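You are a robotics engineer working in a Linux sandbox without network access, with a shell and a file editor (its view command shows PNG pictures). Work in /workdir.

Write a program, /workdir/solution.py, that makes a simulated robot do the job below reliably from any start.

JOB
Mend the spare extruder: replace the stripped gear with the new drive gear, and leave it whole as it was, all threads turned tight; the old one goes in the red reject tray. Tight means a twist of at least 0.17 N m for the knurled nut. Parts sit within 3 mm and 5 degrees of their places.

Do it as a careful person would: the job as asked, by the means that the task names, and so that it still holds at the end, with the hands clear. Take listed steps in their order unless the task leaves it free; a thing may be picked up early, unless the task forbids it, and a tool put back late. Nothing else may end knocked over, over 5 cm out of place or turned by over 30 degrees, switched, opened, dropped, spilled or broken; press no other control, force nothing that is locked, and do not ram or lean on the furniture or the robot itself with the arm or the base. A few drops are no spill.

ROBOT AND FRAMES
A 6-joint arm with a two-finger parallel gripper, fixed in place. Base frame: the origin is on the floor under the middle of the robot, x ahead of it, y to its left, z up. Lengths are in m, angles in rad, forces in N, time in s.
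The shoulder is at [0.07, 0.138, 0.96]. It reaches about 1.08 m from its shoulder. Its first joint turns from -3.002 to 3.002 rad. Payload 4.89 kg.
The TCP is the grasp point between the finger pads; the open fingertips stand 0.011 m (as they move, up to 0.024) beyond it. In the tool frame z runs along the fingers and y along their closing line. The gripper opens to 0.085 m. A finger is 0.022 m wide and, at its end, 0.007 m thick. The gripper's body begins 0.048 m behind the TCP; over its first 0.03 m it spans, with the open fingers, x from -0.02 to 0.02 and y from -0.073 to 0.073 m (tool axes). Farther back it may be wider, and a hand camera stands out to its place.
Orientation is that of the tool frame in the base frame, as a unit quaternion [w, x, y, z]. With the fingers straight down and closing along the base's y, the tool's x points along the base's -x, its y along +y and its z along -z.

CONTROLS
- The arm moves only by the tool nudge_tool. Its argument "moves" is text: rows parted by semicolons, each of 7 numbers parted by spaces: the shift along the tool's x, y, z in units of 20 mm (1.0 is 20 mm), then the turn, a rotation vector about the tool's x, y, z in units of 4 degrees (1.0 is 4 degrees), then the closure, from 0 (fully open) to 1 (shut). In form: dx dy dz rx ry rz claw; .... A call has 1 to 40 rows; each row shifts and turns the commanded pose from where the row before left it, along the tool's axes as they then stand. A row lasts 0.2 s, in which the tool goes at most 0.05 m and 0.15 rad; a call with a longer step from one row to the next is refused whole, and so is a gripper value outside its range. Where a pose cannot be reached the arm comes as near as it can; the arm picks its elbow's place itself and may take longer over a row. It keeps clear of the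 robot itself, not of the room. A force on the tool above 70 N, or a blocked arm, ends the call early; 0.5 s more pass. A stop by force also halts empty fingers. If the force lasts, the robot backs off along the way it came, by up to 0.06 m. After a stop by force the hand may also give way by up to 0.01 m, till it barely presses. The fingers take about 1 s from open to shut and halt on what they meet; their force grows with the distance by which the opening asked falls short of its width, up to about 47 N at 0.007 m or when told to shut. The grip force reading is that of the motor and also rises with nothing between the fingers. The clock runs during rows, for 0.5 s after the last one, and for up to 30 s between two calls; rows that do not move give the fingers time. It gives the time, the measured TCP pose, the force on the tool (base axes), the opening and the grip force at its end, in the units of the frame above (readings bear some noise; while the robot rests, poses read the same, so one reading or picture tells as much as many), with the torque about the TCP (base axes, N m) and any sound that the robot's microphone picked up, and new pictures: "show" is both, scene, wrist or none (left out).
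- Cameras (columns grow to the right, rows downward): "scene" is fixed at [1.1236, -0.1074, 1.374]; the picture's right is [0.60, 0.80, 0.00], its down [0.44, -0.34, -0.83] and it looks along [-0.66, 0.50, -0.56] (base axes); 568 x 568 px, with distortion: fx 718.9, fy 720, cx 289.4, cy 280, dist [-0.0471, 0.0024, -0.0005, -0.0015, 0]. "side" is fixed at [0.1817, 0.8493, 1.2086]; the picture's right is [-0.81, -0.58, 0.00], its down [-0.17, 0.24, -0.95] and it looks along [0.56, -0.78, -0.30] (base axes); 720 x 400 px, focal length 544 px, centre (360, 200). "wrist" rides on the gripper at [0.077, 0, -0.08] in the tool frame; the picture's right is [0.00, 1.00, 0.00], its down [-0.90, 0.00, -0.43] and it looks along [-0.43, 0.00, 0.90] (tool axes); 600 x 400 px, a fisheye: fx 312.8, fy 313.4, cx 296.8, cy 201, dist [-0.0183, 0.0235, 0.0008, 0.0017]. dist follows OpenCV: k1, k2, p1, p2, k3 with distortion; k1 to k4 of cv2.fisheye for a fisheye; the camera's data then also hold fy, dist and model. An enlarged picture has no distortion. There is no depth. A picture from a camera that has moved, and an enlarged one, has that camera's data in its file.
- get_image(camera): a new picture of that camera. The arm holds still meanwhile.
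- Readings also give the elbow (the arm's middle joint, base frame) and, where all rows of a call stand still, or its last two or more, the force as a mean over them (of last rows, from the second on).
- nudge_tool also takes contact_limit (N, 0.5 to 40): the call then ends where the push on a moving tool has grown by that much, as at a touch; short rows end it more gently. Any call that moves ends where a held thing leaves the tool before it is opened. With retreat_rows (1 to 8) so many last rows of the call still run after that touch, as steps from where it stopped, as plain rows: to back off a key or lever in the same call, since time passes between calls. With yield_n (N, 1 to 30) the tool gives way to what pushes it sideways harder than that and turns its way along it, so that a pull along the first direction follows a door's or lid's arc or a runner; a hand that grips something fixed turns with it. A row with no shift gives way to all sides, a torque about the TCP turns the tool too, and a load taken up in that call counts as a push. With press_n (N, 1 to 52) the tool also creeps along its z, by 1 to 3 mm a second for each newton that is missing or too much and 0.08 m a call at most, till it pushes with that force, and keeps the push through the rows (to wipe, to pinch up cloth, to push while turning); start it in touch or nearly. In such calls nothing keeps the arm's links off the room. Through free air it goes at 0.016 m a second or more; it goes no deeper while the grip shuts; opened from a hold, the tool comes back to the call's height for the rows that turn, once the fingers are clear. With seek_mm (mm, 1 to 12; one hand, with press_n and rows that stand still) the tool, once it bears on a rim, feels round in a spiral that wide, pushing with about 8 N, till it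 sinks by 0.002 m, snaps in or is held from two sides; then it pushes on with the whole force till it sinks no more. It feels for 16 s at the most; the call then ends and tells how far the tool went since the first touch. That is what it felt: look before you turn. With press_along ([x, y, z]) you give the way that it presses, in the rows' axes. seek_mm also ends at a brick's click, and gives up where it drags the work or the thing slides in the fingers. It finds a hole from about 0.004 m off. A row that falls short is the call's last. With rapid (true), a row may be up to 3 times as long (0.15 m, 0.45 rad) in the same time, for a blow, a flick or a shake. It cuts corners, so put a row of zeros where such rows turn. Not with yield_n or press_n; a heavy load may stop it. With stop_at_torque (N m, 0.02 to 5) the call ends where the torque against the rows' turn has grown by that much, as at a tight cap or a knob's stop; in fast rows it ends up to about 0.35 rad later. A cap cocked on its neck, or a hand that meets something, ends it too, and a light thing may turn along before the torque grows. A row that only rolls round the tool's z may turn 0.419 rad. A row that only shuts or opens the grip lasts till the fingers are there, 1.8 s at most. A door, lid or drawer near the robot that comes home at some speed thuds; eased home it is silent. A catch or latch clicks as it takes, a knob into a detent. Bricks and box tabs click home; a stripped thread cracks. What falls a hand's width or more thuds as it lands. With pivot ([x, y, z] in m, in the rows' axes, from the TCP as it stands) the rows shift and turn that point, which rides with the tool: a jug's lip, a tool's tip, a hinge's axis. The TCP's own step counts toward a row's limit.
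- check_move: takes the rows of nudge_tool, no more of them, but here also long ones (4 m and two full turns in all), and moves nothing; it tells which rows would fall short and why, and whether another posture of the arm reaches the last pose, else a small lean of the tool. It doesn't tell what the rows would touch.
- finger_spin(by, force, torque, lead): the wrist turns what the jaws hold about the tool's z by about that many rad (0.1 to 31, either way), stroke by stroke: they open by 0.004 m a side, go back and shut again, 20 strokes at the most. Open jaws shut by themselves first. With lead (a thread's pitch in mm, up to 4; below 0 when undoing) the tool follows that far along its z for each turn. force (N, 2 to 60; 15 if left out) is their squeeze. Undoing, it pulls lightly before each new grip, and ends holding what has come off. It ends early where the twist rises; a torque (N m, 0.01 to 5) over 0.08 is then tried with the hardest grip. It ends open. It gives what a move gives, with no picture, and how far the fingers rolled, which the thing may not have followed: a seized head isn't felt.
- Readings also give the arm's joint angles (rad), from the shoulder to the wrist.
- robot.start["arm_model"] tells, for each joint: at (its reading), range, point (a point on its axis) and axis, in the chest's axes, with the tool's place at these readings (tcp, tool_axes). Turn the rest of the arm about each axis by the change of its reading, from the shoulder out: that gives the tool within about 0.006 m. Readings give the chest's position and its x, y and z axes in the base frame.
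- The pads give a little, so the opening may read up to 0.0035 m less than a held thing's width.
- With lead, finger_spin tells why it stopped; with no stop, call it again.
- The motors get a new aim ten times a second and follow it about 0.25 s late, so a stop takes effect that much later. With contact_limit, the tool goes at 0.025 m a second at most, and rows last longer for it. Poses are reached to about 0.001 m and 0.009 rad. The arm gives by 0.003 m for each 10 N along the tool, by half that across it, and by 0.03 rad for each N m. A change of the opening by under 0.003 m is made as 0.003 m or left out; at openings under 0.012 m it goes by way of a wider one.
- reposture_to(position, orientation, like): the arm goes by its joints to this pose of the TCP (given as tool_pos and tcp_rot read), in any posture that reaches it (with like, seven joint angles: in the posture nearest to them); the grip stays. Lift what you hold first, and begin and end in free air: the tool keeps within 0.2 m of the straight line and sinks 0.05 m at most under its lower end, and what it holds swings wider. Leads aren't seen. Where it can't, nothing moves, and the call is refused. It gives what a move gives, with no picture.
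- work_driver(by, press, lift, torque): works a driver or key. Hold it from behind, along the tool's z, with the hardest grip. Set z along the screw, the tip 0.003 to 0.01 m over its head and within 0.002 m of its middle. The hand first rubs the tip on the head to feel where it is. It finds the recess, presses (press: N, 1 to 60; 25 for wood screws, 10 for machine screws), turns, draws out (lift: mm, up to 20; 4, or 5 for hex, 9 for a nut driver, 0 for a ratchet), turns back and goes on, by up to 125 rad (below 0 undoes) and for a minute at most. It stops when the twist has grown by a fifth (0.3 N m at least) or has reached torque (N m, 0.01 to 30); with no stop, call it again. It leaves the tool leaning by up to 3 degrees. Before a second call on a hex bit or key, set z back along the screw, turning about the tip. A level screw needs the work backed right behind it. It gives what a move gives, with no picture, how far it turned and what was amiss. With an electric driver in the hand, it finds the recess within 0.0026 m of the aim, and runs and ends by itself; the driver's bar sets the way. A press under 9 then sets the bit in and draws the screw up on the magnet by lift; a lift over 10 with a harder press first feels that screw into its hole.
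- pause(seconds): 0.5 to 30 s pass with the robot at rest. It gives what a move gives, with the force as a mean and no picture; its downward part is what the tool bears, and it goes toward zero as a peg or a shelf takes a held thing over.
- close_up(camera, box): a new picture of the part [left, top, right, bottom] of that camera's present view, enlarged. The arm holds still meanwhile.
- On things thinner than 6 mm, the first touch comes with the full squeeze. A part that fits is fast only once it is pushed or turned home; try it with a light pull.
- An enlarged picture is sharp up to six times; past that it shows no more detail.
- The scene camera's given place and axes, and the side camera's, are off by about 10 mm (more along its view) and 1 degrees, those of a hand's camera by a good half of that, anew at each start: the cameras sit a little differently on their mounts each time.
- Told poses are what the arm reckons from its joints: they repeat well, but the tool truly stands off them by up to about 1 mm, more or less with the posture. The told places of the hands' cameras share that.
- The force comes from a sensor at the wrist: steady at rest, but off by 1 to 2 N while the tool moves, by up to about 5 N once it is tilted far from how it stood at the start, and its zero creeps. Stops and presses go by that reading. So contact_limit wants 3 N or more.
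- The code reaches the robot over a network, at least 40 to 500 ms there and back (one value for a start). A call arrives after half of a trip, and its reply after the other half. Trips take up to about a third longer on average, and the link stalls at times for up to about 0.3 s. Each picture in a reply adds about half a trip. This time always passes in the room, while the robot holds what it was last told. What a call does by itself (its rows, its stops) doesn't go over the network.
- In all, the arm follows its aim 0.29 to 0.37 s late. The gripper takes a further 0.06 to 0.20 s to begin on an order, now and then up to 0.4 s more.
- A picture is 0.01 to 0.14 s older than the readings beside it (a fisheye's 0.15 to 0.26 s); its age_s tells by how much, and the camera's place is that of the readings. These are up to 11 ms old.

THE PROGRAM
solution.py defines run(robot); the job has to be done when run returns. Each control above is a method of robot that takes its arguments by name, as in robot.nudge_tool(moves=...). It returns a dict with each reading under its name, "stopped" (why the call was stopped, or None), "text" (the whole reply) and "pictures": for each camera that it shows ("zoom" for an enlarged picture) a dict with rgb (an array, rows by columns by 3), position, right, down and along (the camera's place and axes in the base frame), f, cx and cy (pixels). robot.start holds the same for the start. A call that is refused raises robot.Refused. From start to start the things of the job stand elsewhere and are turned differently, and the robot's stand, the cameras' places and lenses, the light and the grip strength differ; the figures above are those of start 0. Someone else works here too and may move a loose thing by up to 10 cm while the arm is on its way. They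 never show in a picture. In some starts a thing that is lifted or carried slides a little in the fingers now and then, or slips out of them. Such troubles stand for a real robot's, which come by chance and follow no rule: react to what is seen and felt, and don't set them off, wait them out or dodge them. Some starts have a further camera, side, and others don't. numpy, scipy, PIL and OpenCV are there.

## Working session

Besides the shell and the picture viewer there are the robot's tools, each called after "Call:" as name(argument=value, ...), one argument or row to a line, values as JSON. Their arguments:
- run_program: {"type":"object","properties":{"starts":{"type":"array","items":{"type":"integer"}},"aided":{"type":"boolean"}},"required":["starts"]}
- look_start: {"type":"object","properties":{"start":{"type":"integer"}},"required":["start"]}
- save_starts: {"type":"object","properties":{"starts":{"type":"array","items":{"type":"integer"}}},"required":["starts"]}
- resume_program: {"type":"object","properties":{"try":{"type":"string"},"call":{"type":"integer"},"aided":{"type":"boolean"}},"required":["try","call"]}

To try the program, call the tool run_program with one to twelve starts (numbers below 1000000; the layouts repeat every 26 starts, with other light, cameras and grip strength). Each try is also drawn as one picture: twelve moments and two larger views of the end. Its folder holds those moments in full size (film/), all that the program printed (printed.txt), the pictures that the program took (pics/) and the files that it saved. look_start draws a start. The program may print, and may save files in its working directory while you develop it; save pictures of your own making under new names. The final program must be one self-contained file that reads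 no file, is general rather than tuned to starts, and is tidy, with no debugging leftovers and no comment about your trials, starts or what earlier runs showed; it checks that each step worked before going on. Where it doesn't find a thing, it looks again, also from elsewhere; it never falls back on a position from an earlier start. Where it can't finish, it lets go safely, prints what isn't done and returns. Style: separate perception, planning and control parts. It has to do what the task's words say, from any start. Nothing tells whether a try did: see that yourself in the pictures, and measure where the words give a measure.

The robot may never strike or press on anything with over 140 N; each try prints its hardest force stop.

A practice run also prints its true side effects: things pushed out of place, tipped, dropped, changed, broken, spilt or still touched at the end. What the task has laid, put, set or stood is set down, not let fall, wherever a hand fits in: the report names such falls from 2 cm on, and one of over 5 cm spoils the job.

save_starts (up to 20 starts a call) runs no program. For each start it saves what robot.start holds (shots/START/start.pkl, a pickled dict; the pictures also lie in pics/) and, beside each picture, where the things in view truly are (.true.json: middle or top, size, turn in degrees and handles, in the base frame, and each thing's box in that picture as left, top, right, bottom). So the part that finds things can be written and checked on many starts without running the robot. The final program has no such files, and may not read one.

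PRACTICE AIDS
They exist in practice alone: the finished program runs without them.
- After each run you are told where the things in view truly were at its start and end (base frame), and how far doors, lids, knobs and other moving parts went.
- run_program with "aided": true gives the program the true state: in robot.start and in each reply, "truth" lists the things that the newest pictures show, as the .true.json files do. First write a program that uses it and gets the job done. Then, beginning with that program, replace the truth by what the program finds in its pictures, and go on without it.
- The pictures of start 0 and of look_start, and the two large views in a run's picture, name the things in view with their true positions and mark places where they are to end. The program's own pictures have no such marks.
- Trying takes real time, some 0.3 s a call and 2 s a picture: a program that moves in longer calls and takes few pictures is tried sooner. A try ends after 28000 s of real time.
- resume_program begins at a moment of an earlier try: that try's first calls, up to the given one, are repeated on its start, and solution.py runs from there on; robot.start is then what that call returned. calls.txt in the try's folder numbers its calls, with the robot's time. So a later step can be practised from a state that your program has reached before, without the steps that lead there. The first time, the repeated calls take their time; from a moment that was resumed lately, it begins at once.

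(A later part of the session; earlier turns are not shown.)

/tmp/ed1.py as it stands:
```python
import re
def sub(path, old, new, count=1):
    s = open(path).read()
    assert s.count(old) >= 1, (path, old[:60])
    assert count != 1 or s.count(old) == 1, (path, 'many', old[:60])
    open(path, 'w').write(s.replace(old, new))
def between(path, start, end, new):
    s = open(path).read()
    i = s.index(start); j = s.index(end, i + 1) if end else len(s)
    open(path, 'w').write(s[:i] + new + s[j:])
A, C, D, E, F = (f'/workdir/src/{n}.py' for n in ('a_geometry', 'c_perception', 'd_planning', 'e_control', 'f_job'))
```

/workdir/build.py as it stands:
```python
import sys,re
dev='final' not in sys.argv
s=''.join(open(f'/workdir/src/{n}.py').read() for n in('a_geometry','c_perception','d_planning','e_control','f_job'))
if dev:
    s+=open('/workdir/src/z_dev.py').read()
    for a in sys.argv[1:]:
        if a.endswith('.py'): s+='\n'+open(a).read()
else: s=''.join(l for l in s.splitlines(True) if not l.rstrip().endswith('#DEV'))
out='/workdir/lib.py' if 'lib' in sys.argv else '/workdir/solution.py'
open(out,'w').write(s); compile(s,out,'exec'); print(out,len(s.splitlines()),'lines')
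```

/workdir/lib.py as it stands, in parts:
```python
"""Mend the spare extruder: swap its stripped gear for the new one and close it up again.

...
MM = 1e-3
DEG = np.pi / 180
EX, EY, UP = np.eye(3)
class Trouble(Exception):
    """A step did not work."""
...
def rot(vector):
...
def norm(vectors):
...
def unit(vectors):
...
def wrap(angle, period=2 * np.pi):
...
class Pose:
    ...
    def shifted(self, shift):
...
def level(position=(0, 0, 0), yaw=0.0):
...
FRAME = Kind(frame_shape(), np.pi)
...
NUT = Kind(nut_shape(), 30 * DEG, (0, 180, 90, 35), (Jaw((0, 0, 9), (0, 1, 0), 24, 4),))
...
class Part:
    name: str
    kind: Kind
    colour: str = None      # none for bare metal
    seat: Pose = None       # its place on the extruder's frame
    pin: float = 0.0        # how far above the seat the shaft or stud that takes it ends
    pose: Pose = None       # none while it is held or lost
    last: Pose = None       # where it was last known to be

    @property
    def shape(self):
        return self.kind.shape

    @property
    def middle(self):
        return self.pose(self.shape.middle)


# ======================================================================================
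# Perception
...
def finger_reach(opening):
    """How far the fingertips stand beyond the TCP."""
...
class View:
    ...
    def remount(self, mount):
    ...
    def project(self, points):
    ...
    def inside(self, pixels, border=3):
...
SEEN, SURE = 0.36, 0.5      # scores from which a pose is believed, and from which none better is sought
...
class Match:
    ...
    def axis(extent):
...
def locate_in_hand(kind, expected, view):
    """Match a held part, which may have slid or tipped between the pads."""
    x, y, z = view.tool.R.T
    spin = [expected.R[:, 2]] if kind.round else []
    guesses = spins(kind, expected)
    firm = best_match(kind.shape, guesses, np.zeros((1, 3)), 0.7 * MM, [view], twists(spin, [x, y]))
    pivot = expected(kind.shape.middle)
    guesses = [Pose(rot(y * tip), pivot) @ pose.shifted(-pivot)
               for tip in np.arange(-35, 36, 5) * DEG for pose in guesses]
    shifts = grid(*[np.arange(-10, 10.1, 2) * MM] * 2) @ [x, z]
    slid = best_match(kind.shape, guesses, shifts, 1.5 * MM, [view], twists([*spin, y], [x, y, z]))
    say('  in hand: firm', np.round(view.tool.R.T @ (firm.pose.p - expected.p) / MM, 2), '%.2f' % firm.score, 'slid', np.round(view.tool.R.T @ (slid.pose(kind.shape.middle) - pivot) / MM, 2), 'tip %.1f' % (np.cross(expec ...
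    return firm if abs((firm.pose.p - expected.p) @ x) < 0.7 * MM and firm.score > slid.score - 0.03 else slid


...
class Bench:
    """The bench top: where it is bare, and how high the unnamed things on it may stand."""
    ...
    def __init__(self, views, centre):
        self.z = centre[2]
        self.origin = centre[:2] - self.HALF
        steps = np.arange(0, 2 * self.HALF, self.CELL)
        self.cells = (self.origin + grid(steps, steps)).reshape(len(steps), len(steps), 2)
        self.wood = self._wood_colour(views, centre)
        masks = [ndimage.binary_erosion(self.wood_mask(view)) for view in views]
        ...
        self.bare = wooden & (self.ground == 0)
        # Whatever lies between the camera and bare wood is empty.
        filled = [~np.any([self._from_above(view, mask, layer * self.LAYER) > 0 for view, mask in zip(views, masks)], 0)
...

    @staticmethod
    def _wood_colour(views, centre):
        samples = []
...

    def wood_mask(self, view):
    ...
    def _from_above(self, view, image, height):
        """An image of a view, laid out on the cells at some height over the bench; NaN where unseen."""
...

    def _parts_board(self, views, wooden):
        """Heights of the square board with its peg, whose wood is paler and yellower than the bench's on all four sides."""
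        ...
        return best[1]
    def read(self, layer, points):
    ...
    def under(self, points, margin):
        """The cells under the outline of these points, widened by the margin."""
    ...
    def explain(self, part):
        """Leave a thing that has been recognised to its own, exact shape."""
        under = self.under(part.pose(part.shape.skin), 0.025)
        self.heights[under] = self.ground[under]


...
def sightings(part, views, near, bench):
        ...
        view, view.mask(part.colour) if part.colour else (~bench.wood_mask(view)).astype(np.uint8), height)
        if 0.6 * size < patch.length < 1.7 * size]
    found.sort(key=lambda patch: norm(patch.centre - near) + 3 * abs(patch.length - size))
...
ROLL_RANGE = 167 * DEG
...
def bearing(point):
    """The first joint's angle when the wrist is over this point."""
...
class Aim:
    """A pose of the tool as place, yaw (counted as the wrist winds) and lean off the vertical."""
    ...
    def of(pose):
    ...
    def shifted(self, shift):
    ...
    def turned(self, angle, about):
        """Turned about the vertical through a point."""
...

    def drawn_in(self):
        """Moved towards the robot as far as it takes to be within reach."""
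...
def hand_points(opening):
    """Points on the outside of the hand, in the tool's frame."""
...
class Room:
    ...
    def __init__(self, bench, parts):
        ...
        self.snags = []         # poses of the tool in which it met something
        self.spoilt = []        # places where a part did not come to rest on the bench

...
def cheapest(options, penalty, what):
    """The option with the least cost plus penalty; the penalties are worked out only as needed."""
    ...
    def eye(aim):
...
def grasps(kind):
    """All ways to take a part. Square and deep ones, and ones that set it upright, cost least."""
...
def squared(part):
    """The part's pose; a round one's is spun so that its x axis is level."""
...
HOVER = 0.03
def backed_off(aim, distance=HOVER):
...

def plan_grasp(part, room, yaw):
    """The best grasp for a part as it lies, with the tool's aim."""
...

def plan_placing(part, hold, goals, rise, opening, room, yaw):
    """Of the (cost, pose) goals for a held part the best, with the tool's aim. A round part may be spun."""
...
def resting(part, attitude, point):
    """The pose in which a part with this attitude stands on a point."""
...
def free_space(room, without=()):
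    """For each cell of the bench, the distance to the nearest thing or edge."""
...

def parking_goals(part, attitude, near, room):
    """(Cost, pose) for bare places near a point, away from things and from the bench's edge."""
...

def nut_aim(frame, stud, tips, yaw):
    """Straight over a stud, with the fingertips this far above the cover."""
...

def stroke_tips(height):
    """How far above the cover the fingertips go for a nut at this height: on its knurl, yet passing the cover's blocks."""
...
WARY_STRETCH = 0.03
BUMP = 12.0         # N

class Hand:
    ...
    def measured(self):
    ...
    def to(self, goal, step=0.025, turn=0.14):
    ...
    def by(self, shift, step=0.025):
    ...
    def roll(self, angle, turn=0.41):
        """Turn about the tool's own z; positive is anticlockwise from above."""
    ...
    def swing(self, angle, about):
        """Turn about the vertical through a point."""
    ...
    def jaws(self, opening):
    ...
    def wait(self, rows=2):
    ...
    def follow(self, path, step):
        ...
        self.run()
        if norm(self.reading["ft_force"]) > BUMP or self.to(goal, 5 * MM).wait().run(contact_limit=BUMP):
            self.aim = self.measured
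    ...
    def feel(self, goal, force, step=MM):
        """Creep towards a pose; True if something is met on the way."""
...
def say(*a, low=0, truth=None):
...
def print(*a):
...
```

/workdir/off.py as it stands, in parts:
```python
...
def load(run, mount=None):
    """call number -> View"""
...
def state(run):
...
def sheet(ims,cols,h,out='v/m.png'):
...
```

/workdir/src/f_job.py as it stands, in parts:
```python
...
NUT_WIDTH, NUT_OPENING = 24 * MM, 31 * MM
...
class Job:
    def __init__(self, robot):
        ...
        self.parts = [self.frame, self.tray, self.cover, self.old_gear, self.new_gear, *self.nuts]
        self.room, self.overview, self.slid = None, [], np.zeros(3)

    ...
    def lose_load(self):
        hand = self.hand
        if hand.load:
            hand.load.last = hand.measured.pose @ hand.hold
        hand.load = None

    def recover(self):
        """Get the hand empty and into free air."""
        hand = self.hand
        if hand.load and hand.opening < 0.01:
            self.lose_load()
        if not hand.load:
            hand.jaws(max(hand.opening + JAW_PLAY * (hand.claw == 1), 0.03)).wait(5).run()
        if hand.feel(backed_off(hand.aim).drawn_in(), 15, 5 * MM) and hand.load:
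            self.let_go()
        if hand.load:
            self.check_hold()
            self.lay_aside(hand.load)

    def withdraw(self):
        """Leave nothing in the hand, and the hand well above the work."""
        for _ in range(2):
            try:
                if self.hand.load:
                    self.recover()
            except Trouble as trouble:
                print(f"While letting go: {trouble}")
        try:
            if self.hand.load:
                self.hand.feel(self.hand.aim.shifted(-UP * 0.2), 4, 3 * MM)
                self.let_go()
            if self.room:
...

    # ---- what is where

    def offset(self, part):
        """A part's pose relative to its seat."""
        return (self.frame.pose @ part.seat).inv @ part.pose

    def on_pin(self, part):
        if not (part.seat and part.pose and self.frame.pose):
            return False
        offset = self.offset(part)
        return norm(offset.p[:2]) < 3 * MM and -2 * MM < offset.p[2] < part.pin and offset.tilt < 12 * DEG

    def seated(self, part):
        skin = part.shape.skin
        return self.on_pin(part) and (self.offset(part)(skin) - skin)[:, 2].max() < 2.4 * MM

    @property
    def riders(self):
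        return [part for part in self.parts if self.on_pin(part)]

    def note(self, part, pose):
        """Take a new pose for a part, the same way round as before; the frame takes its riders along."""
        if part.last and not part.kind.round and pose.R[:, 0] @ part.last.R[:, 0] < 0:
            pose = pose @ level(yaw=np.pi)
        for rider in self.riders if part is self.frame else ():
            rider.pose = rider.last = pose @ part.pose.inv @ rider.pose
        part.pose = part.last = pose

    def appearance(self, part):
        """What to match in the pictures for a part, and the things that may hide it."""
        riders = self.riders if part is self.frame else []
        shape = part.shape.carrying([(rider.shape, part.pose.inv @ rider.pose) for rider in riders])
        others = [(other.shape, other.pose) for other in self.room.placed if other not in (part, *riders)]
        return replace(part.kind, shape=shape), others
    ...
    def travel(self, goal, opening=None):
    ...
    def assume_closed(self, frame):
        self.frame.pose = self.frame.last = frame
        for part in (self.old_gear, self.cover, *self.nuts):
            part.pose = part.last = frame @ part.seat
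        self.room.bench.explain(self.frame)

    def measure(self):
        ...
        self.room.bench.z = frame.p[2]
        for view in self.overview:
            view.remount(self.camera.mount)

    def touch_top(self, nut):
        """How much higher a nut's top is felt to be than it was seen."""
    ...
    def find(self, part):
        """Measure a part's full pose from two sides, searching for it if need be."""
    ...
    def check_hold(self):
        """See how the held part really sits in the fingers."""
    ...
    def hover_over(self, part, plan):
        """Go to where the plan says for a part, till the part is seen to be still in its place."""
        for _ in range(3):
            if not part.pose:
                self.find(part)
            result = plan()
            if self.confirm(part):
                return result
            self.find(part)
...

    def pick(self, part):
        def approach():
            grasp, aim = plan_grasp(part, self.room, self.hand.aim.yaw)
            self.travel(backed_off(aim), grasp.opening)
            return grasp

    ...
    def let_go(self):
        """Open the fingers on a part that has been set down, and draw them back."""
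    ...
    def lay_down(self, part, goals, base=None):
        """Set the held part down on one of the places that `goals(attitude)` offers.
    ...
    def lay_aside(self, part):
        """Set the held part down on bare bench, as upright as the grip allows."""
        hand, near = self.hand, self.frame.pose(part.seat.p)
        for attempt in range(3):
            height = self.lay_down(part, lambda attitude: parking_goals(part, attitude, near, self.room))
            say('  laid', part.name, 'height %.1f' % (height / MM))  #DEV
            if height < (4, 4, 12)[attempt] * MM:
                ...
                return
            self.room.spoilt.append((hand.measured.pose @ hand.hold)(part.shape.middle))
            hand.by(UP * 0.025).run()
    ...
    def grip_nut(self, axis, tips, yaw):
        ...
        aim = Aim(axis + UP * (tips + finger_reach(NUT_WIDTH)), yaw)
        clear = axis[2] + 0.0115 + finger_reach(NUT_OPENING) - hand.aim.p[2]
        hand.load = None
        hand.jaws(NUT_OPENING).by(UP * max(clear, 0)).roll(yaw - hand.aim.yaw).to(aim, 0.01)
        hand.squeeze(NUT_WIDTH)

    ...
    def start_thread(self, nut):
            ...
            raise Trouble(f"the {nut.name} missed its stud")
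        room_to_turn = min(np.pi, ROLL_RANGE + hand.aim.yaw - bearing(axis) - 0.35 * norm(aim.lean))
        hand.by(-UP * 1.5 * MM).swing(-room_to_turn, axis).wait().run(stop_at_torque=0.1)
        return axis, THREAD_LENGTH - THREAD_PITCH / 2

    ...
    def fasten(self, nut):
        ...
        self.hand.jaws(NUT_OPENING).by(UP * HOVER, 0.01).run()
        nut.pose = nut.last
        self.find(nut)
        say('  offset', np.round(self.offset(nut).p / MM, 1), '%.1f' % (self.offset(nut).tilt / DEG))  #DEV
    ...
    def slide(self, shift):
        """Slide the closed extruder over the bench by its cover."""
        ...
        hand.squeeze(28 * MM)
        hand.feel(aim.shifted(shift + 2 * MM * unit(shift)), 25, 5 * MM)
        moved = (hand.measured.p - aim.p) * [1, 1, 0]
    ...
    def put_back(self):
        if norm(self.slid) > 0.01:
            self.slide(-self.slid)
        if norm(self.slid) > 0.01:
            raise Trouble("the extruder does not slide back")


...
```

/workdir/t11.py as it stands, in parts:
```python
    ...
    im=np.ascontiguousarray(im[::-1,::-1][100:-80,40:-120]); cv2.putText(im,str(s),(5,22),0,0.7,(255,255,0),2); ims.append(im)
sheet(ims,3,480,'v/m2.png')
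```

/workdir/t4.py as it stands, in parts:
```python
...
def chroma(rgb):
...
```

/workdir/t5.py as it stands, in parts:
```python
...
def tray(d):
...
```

View /workdir/v/m.png

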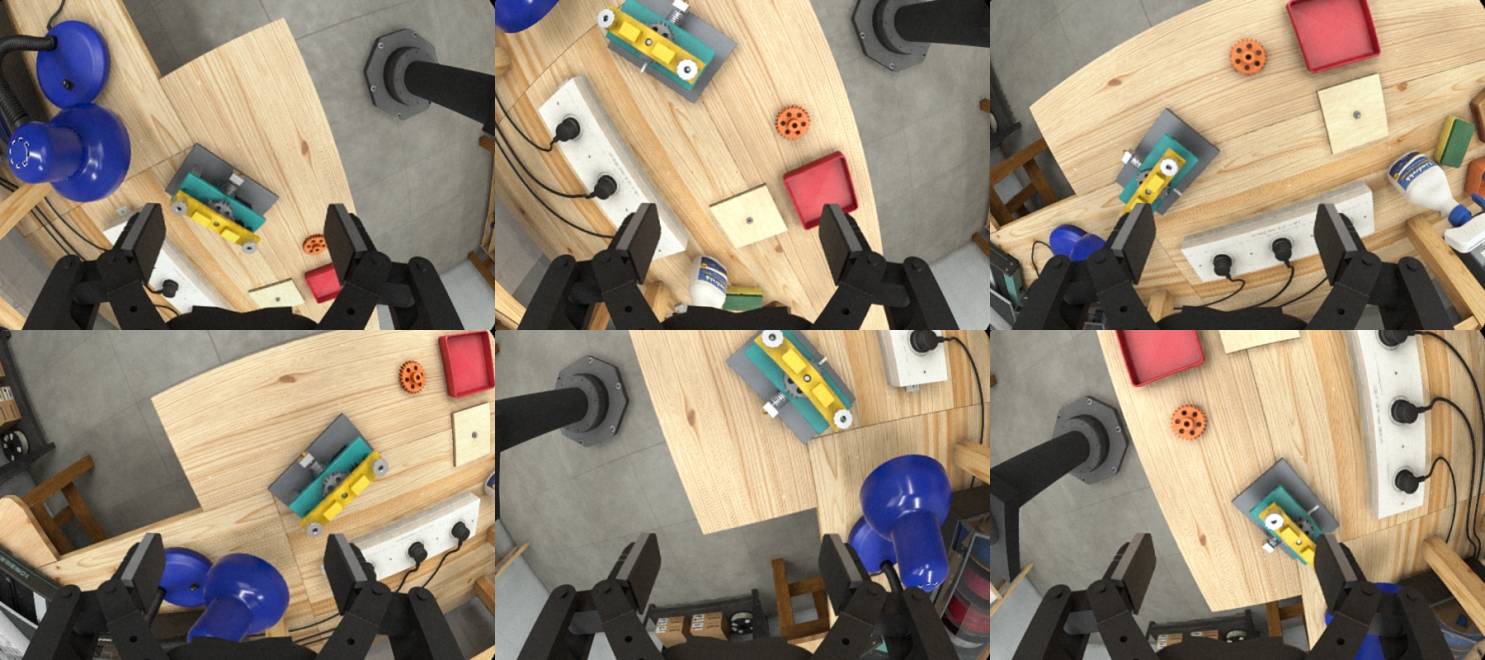

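```bash
cd /workdir; cat > t13.py <<'E'
from off import *
import warnings; warnings.simplefilter('ignore')
ims=[]
for run in sys.argv[1:]:
    run='runs/'+run; mount,poses,b=state(run); V=load(run,mount)
    w=[c for c,k in zip(V.calls,V.cams) if k=='wrist'][:6]; views=[V[c] for c in w]
    t=time.time()
    vox=[]
    for layer in range(30):
        U=np.array([[b._from_above(v,np.where(v.lab[...,0]>7,v.chroma[...,i],np.nan),layer*0.01) for v in views] for i in range(2)])
        n=np.isfinite(U[0]).sum(0); mid=np.nanmedian(U,1)
        agree=(np.linalg.norm(U-mid[:,None],axis=0)<0.45).sum(0)
        vivid=(np.linalg.norm(mid,axis=0)>0.6)&(np.linalg.norm(mid-b.wood[:,None,None],axis=0)>0.6)
        vox.append(vivid&(agree>=2)&(agree==n))
    vox=ndimage.binary_opening(np.array(vox),np.ones((1,3,3)))
    A=[]
    for v in views:
        px=v.project(np.dstack([b.cells,np.full(b.bare.shape,b.z)])).astype(np.float32)
        A.append(np.where(v.inside(px)[...,None],cv2.remap(v.rgb,px,None,cv2.INTER_LINEAR),np.nan))
    im=np.nan_to_num(np.nanmedian(np.array(A),0)).astype(np.uint8); K=3; im=cv2.resize(im,None,fx=K,fy=K)
    def draw(m,col):
        cs=cv2.findContours(cv2.resize(m.astype(np.uint8),None,fx=K,fy=K,interpolation=0),cv2.RETR_LIST,cv2.CHAIN_APPROX_NONE)[0]; cv2.drawContours(im,cs,-1,col,1)
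    draw(vox[8:14].any(0),(0,255,0)); draw(vox[14:20].any(0),(255,255,0)); draw(vox[20:].any(0),(255,0,0))
    draw(b.under(poses['extruder'](FRAME.shape.skin),0),(0,0,0))
    im=np.ascontiguousarray(im[::-1,::-1][100:-120,80:-120]); cv2.putText(im,run[-2:],(5,22),0,0.7,(255,255,0),2); ims.append(im)
    print(run,time.time()-t)
sheet(ims,4,400,'v/m2.png')
E
python3 t13.py 028_start77 028_start52 028_start59 028_start61 028_start62 028_start64 028_start65 028_start66 028_start69 028_start71 028_start73 028_start76
```

```text
runs/028_start77 3.0287187099456787
runs/028_start52 3.0056967735290527
runs/028_start59 3.0233054161071777
runs/028_start61 3.050004482269287
runs/028_start62 3.231370210647583
runs/028_start64 3.1419270038604736
runs/028_start65 3.099069118499756
runs/028_start66 3.0625462532043457
runs/028_start69 2.9256680011749268
runs/028_start71 3.0554754734039307
runs/028_start73 3.039670705795288
runs/028_start76 2.9192893505096436
```

View /workdir/v/m2.png

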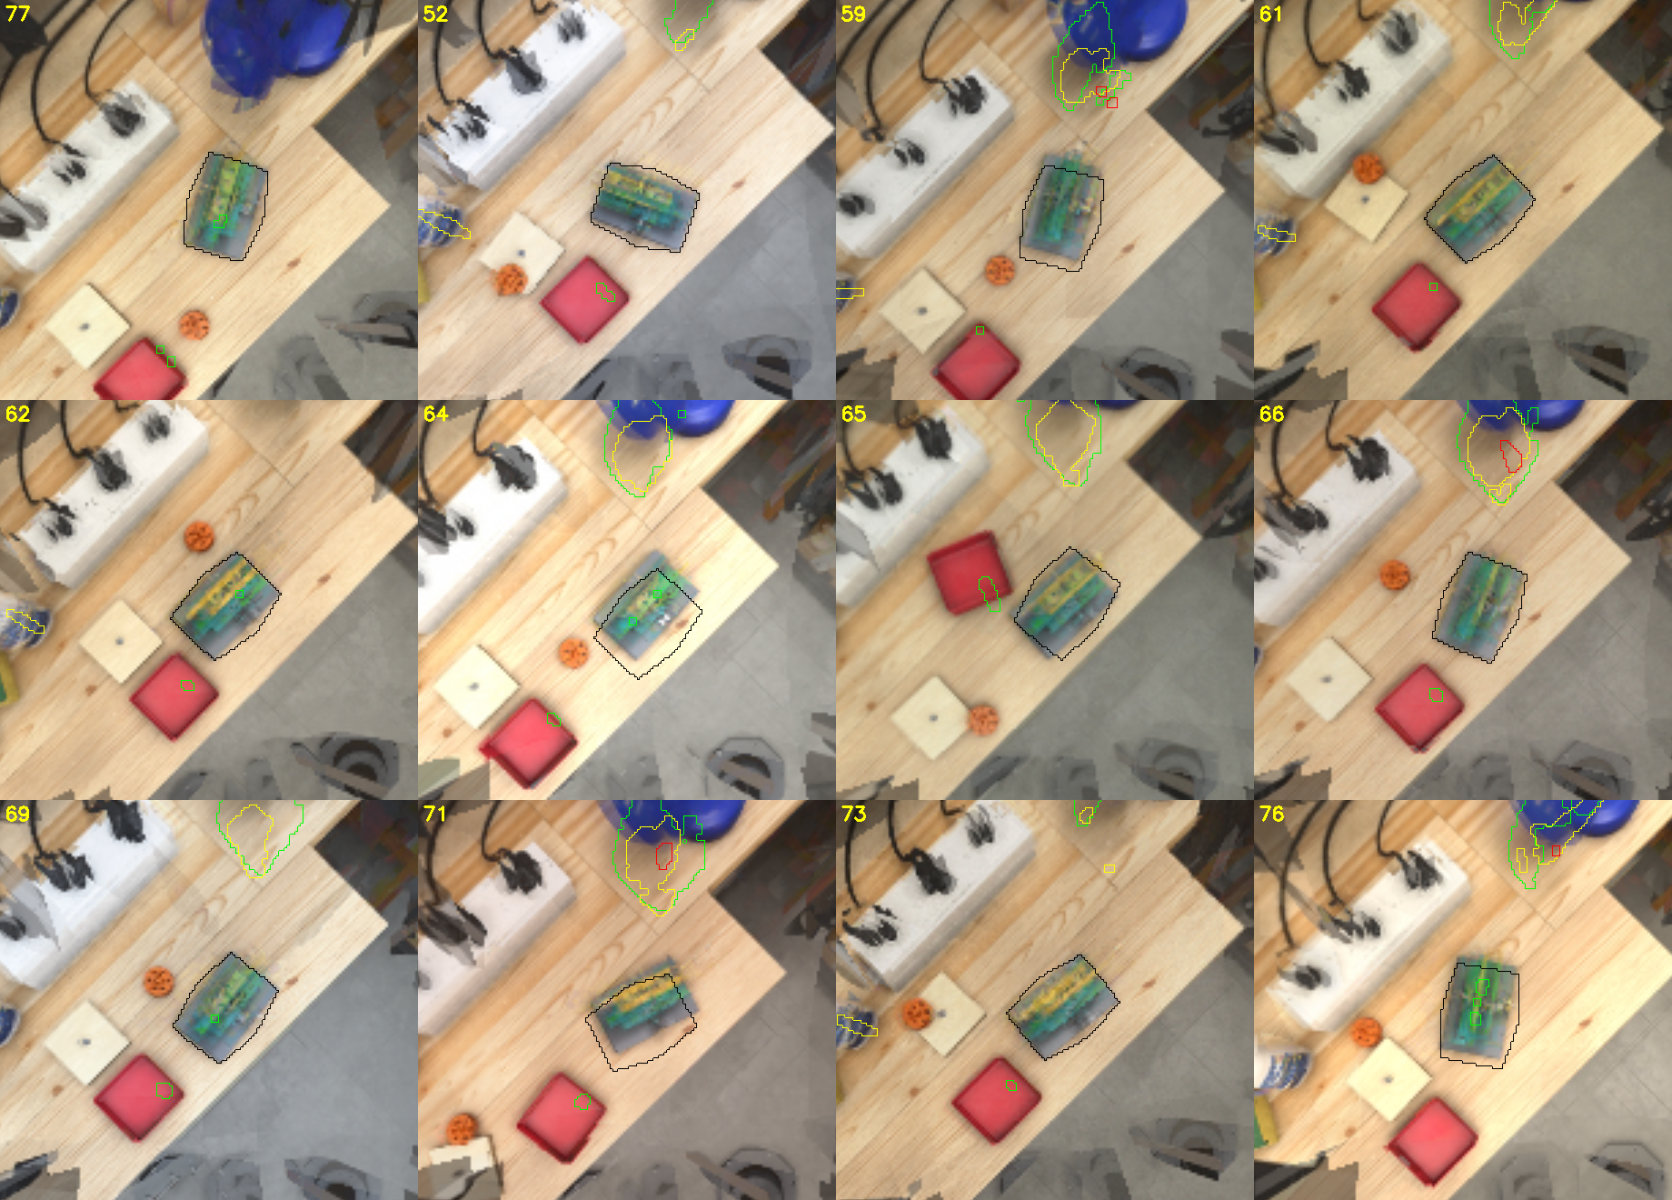

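```bash
cd /workdir; python3 - <<'E'
s=open('t13.py').read()
i=s.index("    vox=[]"); j=s.index("    A=[]")
s=s[:i]+'''    masks=[ndimage.binary_erosion(b.wood_mask(v)) for v in views]
    vivid=[ndimage.binary_closing((norm(v.chroma)>0.6)&(norm(v.chroma-b.wood)>0.6)&(v.lab[...,0]>4),iterations=3) for v in views]
    vox=[]
    for layer in range(30):
        W=np.array([b._from_above(v,m,layer*0.01) for v,m in zip(views,masks)])
        U=np.array([b._from_above(v,m,layer*0.01) for v,m in zip(views,vivid)])
        vox.append(~(W>0).any(0)&((U>0).sum(0)>=np.maximum(2,np.isfinite(U).sum(0)/2)))
    vox=ndimage.binary_opening(np.array(vox),np.ones((2,4,4)))
'''+s[j:]
open('t13.py','w').write(s)
E
python3 t13.py 028_start77 028_start52 028_start59 028_start61 028_start62 028_start64 028_start65 028_start66 028_start69 028_start71 028_start73 028_start76 | tail -1
```

```text
runs/028_start76 2.141690731048584
```

View /workdir/v/m2.png

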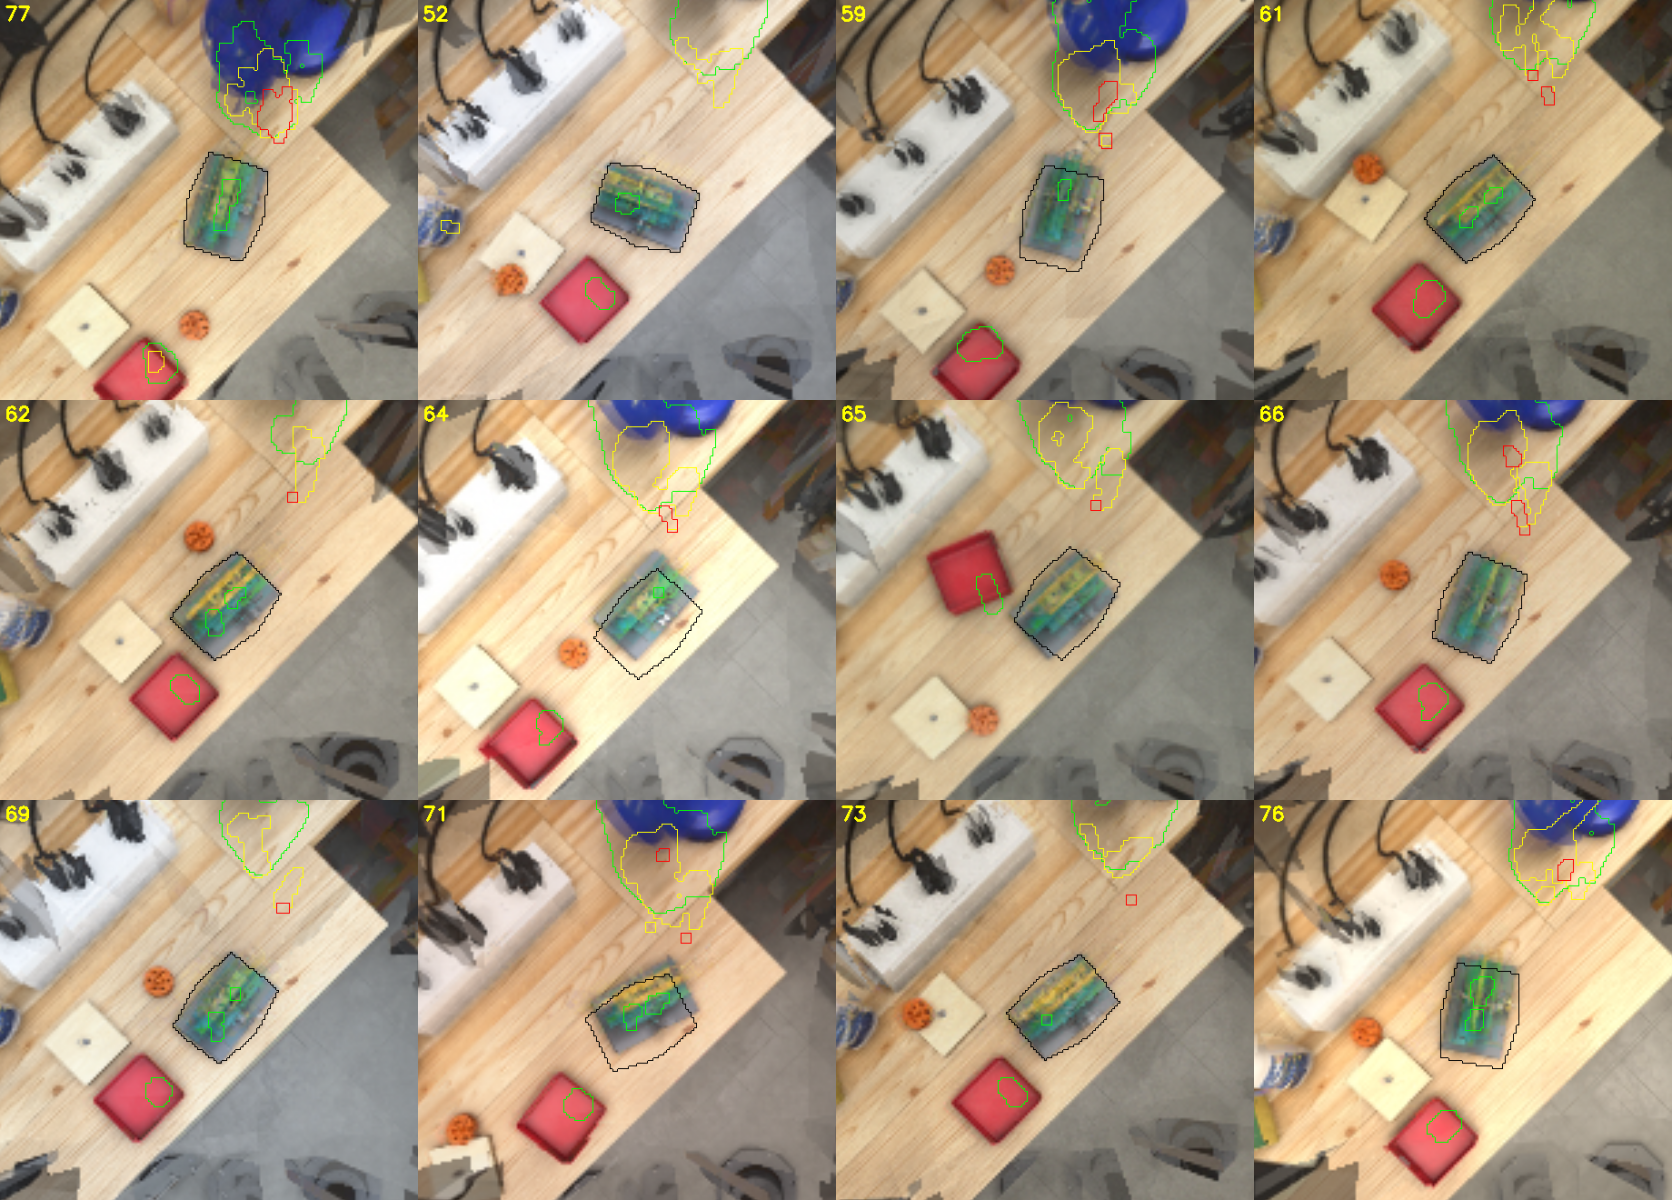

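```bash
cd /workdir; cp -r src /tmp/src_bak2; cat > /tmp/e2.py <<'E'
exec(open('/tmp/ed1.py').read())
# --- Part.pose as a property
sub(A,'''    pose: Pose = None       # none while it is held or lost
    last: Pose = None       # where it was last known to be

''','''    last: Pose = None       # where it was last known to be
    there: bool = False     # false while it is held or lost

    @property
    def pose(self):
        return self.last if self.there else None

    @pose.setter
    def pose(self, pose):
        self.last, self.there = pose or self.last, pose is not None

''')
# --- bench: overhangs, halo
between(C,"        # Whatever lies between the camera and bare wood is empty.","    @staticmethod\n    def _wood_colour",'''        self.heights = np.maximum(self._clutter(views, masks), self.ground)

''')
sub(C,"    def _parts_board(self, views, wooden):",'''    def _clutter(self, views, masks):
        """Heights of what stands on the bench or hangs over it. Whatever lies before bare wood is empty."""
        def voxels(images):
            return np.array([[self._from_above(view, image, layer * self.LAYER) for layer in range(self.LAYERS)]
                             for view, image in zip(views, images)])

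        filled = ~(voxels(masks) > 0).any(0)
        standing = ndimage.grey_opening(np.cumprod(filled, 0).sum(0), 2)
        vivid = voxels([ndimage.binary_closing((norm(view.chroma) > 0.6) & (norm(view.chroma - self.wood) > 0.6)
                                               & (view.lab[..., 0] > 4), iterations=3) for view in views])
        coloured = filled & ((vivid > 0).sum(0) >= np.maximum(2, np.isfinite(vivid).sum(0) / 2))
        hanging = ndimage.binary_opening(coloured, np.ones((2, 5, 5))) * np.arange(1, self.LAYERS + 1)[:, None, None]
        layers = np.maximum(standing * ndimage.binary_erosion(self.extent, iterations=4), hanging.max(0))
        return ndimage.grey_dilation(layers, 5) * self.LAYER

    def _parts_board(self, views, wooden):''')
sub(C,'''        under = self.under(part.pose(part.shape.skin), 0.025)
        self.heights[under] = self.ground[under]
''','''        skin = part.pose(part.shape.skin)
        under = self.under(skin, 0.025)
        self.heights[under] = self.ground[under]
        self.bare |= self.under(skin, 0.012) & self.extent & (self.ground == 0)
''')
sub(C,'''        if 0.6 * size < patch.length < 1.7 * size]''','''        if 0.6 * size < patch.length < 1.7 * size and bench.read(bench.extent, patch.centre)]''')
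sub(C,'''    return firm if abs((firm.pose.p - expected.p) @ x) < 0.7 * MM and firm.score > slid.score - 0.03 else slid
''','''    # A nut is too small to show its distance well, so it counts as firm unless the picture speaks clearly against that.
    play, doubt = (1.2 * MM, 0.2 if firm.score >= SEEN else 0) if kind is NUT else (0.7 * MM, 0.03)
    return firm if abs((firm.pose.p - expected.p) @ x) < play and firm.score > slid.score - doubt else slid
''')
# --- planning
between(D,"def plan_grasp(","def plan_placing(",'''def plan_grasp(part, room, yaw, goal=None):
    """The best grasp for a part as it lies, with the tool's aim; if possible one that also serves at the goal."""
    pose, options = squared(part), []
    for grasp in grasps(part.kind):
        R = pose.R @ grasp.hold.R.T
        if R[2, 2] < -np.cos(62 * DEG):
            turn = abs(wrap(np.arctan2(-R[0, 1], R[1, 1]) - yaw))
            options.append((grasp.cost + 0.1 * np.arccos(min(-R[2, 2], 1)) + 0.02 * turn, grasp))

    def risk(grasp):
        aim = Aim.of(pose @ grasp.hold.inv)
        total = room.risk(aim, np.vstack([hand_points(grasp.opening), hand_points(grasp.width + MM)]), 2 * MM)
        for distance in (HOVER, HOVER / 2):
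            if np.isfinite(total):
                total += room.risk(backed_off(aim, distance), hand_points(grasp.opening), 2 * MM)
        if goal and not Aim.of(goal @ grasp.hold.inv).reaches_with_play:
            total += 0.3
        return total if aim.shifted(UP * 0.02).reachable else np.inf

    grasp = cheapest(options, risk, f"take the {part.name}")
    return grasp, Aim.of(pose @ grasp.hold.inv)


''')
sub(D,'''    def drawn_in(self):''','''    @property
    def reaches_with_play(self):
        return all(replace(self, yaw=self.yaw + turn * DEG).shifted(UP * 0.025).reachable for turn in (4, -4))

    def drawn_in(self):''')
between(D,"def parking_goals(","def nut_aim(",'''def parking_goals(part, attitude, near, room, spared=()):
    """(Cost, pose) for bare places near a point, away from things, from the bench's edge and from spared outlines."""
    bench, space = room.bench, free_space(room)
    inland = ndimage.distance_transform_edt(bench.extent) * Bench.CELL
    shunned = sum((bench.under(outline, 0.03) for outline in (*spared, *room.spoilt)), np.zeros(space.shape))
    spots = bench.cells[::2, ::2][space[::2, ::2] > 0.024]
    spots = np.c_[spots, np.full(len(spots), bench.z)][norm(spots - near[:2]) < 0.45]
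    slack = np.array([Aim(spot + UP * 0.075, 0).slack for spot in spots])
    spots, slack = spots[slack > 0.008], slack[slack > 0.008]
    goals = []
    for yaw in [0] if part.kind.round else np.arange(0, 360, 15) * DEG:
        pose = resting(part, rot(UP * yaw) @ attitude, np.zeros(3))
        footprints = spots[:, None] + pose(part.shape.skin)
        room_left, margin = bench.read(space, footprints).min(1), bench.read(inland, footprints).min(1)
        costs = (norm((spots - near)[:, :2]) + 4 * np.maximum(0.045 - room_left, 0) + 2 * np.maximum(0.11 - margin, 0)
                 + 3 * np.maximum(0.04 - slack, 0) + 0.3 * bench.read(shunned, footprints).max(1))
        fits = (room_left > 0.008) & (margin > 0.02)
        goals += [(cost, pose.shifted(spot)) for cost, spot in zip(costs[fits], spots[fits])]
    return sorted(goals, key=lambda entry: entry[0])[:150 if part.kind.round else 1000]


def parking_outline(part, near, room):
    """The ground that a part will want when it is laid aside."""
    grasp = min(grasps(part.kind), key=lambda grasp: grasp.cost)
    goals = parking_goals(part, np.eye(3), near, room)
    aim = plan_placing(part, grasp.hold, goals, HOVER, grasp.opening, room, bearing(near))
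    return (aim.pose @ grasp.hold)(part.shape.skin)


''')
sub(D,"        self.spoilt = []        # places where a part did not come to rest on the bench","        self.spoilt = []        # outlines of places where a part did not come to rest on the bench")
sub(D,"def stroke_tips(height):",'''def free_swing(aim, axis, room):
    """How far, up to half a turn, the hand can swing a gripped nut clockwise."""
    points = hand_points(NUT.jaws[0].width * MM)
    angles = np.arange(0, 181, 5) * DEG
    clear = [np.isfinite(room.risk(aim.turned(-angle, axis).shifted(-UP * MM), points)) for angle in angles[1:]]
    return angles[np.cumprod(clear).sum()]


def stroke_tips(height):''')
# --- control
sub(E,"BUMP = 12.0         # N","BUMP, PRESSED = 6.0, 10.0       # N: a rise of the force on the way, and a force at rest, that mean a touch")
sub(E,'''if norm(self.reading["ft_force"]) > BUMP or''','''if norm(self.reading["ft_force"]) > PRESSED or''')
# --- job
between(F,"        if hand.load:\n            self.check_hold()\n            self.lay_aside(hand.load)","    # ---- what is where",'''        if hand.load:
            self.check_hold()
            self.lay_aside(hand.load)
        if self.calibrated:
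            self.find(self.frame)

    def withdraw(self):
        """Leave nothing in the hand, and the hand well above the work."""
        for step in (self.recover, self.recover, self.unload, self.unload, self.rise, self.rise):
            try:
                if self.hand.load or step == self.rise and self.room:
                    step()
            except Trouble as trouble:
                print(f"While withdrawing: {trouble}")
                if isinstance(trouble, Dropped):
                    self.lose_load()

    def unload(self):
        """Set down in the tray what has found no other place."""
        hand = self.hand
        self.travel(Aim(self.tray.last.p + UP * 0.1, bearing(self.tray.last.p)).drawn_in())
        hand.feel(hand.aim.shifted(-UP * 0.1), 4, 2 * MM)
        self.let_go()

    def rise(self):
        above = self.hand.aim.p * [1, 1, 0] + UP * (self.room.bench.z + 0.28)
        self.travel(Aim(above, bearing(above)).drawn_in(), None if self.hand.load else max(self.hand.opening, 0.03))

''')
sub(F,"        self.room, self.overview, self.slid = None, [], np.zeros(3)","        self.room, self.overview, self.calibrated, self.slid = None, [], False, np.zeros(3)")
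between(F,"    def offset(self, part):","    def appearance(",'''    def offset(self, part):
        """A part's last known pose relative to its seat."""
        return (self.frame.pose @ part.seat).inv @ part.last

    def was_on_pin(self, part):
        if not (part.seat and part.last and self.frame.pose) or part is self.hand.load:
            return False
        offset = self.offset(part)
        return norm(offset.p[:2]) < 3 * MM and -2 * MM < offset.p[2] < part.pin and offset.tilt < 12 * DEG

    def on_pin(self, part):
        return part.there and self.was_on_pin(part)

    def seated(self, part):
        skin = part.shape.skin
        return self.on_pin(part) and (self.offset(part)(skin) - skin)[:, 2].max() < 2.4 * MM

    @property
    def riders(self):
        return [part for part in self.parts if self.on_pin(part)]

    def note(self, part, pose):
        """Take a new pose for a part, the same way round as before; the frame takes its riders along."""
        if part.last and not part.kind.round and pose.R[:, 0] @ part.last.R[:, 0] < 0:
            pose = pose @ level(yaw=np.pi)
        for rider in self.parts:
            if part is self.frame and self.was_on_pin(rider):
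                rider.last = pose @ part.last.inv @ rider.last
        part.pose = pose

''')
sub(F,'''        self.frame.pose = self.frame.last = frame
        for part in (self.old_gear, self.cover, *self.nuts):
            part.pose = part.last = frame @ part.seat
''','''        self.frame.pose = frame
        for part in (self.old_gear, self.cover, *self.nuts):
            part.pose = frame @ part.seat
''')
sub(F,'''        for view in self.overview:
            view.remount(self.camera.mount)
''','''        for view in self.overview:
            view.remount(self.camera.mount)
        self.calibrated = True
''')
sub(F,'''    def pick(self, part):
        def approach():
            grasp, aim = plan_grasp(part, self.room, self.hand.aim.yaw)
''','''    def pick(self, part):
        def approach():
            seat = None if part.kind.round else self.frame.pose @ part.seat
            grasp, aim = plan_grasp(part, self.room, self.hand.aim.yaw, seat)
''')
sub(F,'''        for attempt in range(3):
            height = self.lay_down(part, lambda attitude: parking_goals(part, attitude, near, self.room))
''','''        spared = [parking_outline(self.cover, self.frame.pose.p, self.room)] if self.cover_due else []
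        for attempt in range(3):
            height = self.lay_down(part, lambda attitude: parking_goals(part, attitude, near, self.room, spared))
''')
sub(F,"            self.room.spoilt.append((hand.measured.pose @ hand.hold)(part.shape.middle))","            self.room.spoilt.append((hand.measured.pose @ hand.hold)(part.shape.skin))")
sub(F,"    def note(self, part, pose):",'''    @property
    def cover_due(self):
        """Whether the cover has yet to come off."""
        return self.on_pin(self.cover) and self.on_pin(self.old_gear)

    def note(self, part, pose):''')
sub(F,'''        clear = axis[2] + 0.0115 + finger_reach(NUT_OPENING) - hand.aim.p[2]
        hand.load = None
        hand.jaws(NUT_OPENING).by(UP * max(clear, 0)).roll(yaw - hand.aim.yaw).to(aim, 0.01)
''','''        height = max(hand.aim.p[2] - axis[2], 0.0115 + finger_reach(NUT_OPENING)) + 0.03 * norm(hand.aim.lean)
        hand.load = None
        hand.jaws(NUT_OPENING).to(Aim(axis + UP * height, hand.aim.yaw), 0.01).roll(yaw - hand.aim.yaw).to(aim, 0.01)
''')
sub(F,'''        room_to_turn = min(np.pi, ROLL_RANGE + hand.aim.yaw - bearing(axis) - 0.35 * norm(aim.lean))
        hand.by(-UP * 1.5 * MM).swing(-room_to_turn, axis).wait().run(stop_at_torque=0.1)
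''','''        angle = free_swing(hand.measured, axis, self.room)
        say('  first swing %.0f' % (angle / DEG))  #DEV
        hand.by(-UP * 1.5 * MM).swing(-angle, axis).wait().run(stop_at_torque=0.1)
''')
sub(F,"        nut.pose = nut.last\n        self.find(nut)","        nut.there = True\n        self.find(nut)")
sub(F,"        hand.feel(aim.shifted(shift + 2 * MM * unit(shift)), 25, 5 * MM)","        hand.feel(aim.shifted(shift + 3 * MM * unit(shift)), 40, 2 * MM)")
sub(F,'''        if norm(self.slid) > 0.01:
            self.slide(-self.slid)
        if norm(self.slid) > 0.01:
            raise Trouble("the extruder does not slide back")
''','''        for _ in range(3):
            if norm(self.slid) < 0.01:
                return
            self.slide(-self.slid)
        raise Trouble("the extruder does not slide back")
''')
E
python3 /tmp/e2.py && python3 build.py lib && cat forces.py few.py; grep -n "cube\|\.last" src/f_job.py
```

```text
/workdir/lib.py 2085 lines
import re,sys,numpy as np
for run in sys.argv[1:]:
  for l in open(f'runs/{run}/log.txt'):
    m=re.search(r'\[(\d+) .*run \d+ (\{.*\})? .*yaw (\S+) F \[(.*?)\] Tz (\S+) w (\S+) (\S+)',l)
    if m and float(m[7])<2:
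        F=np.array(eval(m[4]))
        if np.linalg.norm(F)>3 or abs(float(m[5]))>0.08: print(run,l[:170].strip())
TRIES = 3
74:            hand.load.last = hand.measured.pose @ hand.hold
106:        self.travel(Aim(self.tray.last.p + UP * 0.1, bearing(self.tray.last.p)).drawn_in())
118:        return (self.frame.pose @ part.seat).inv @ part.last
121:        if not (part.seat and part.last and self.frame.pose) or part is self.hand.load:
144:        if part.last and not part.kind.round and pose.R[:, 0] @ part.last.R[:, 0] < 0:
148:                rider.last = pose @ part.last.inv @ rider.last
256:        if not part.last:
258:        elif part.pose or room.depth(part.last(part.shape.skin) - UP * 8 * MM).max() > 0:
259:            yield part.last(part.shape.middle), part.last.yaw
260:        near = (part.last or self.frame.pose).p * [1, 1, 0] + UP * room.bench.z
554:            nut.last = level(axis + UP * height)
```

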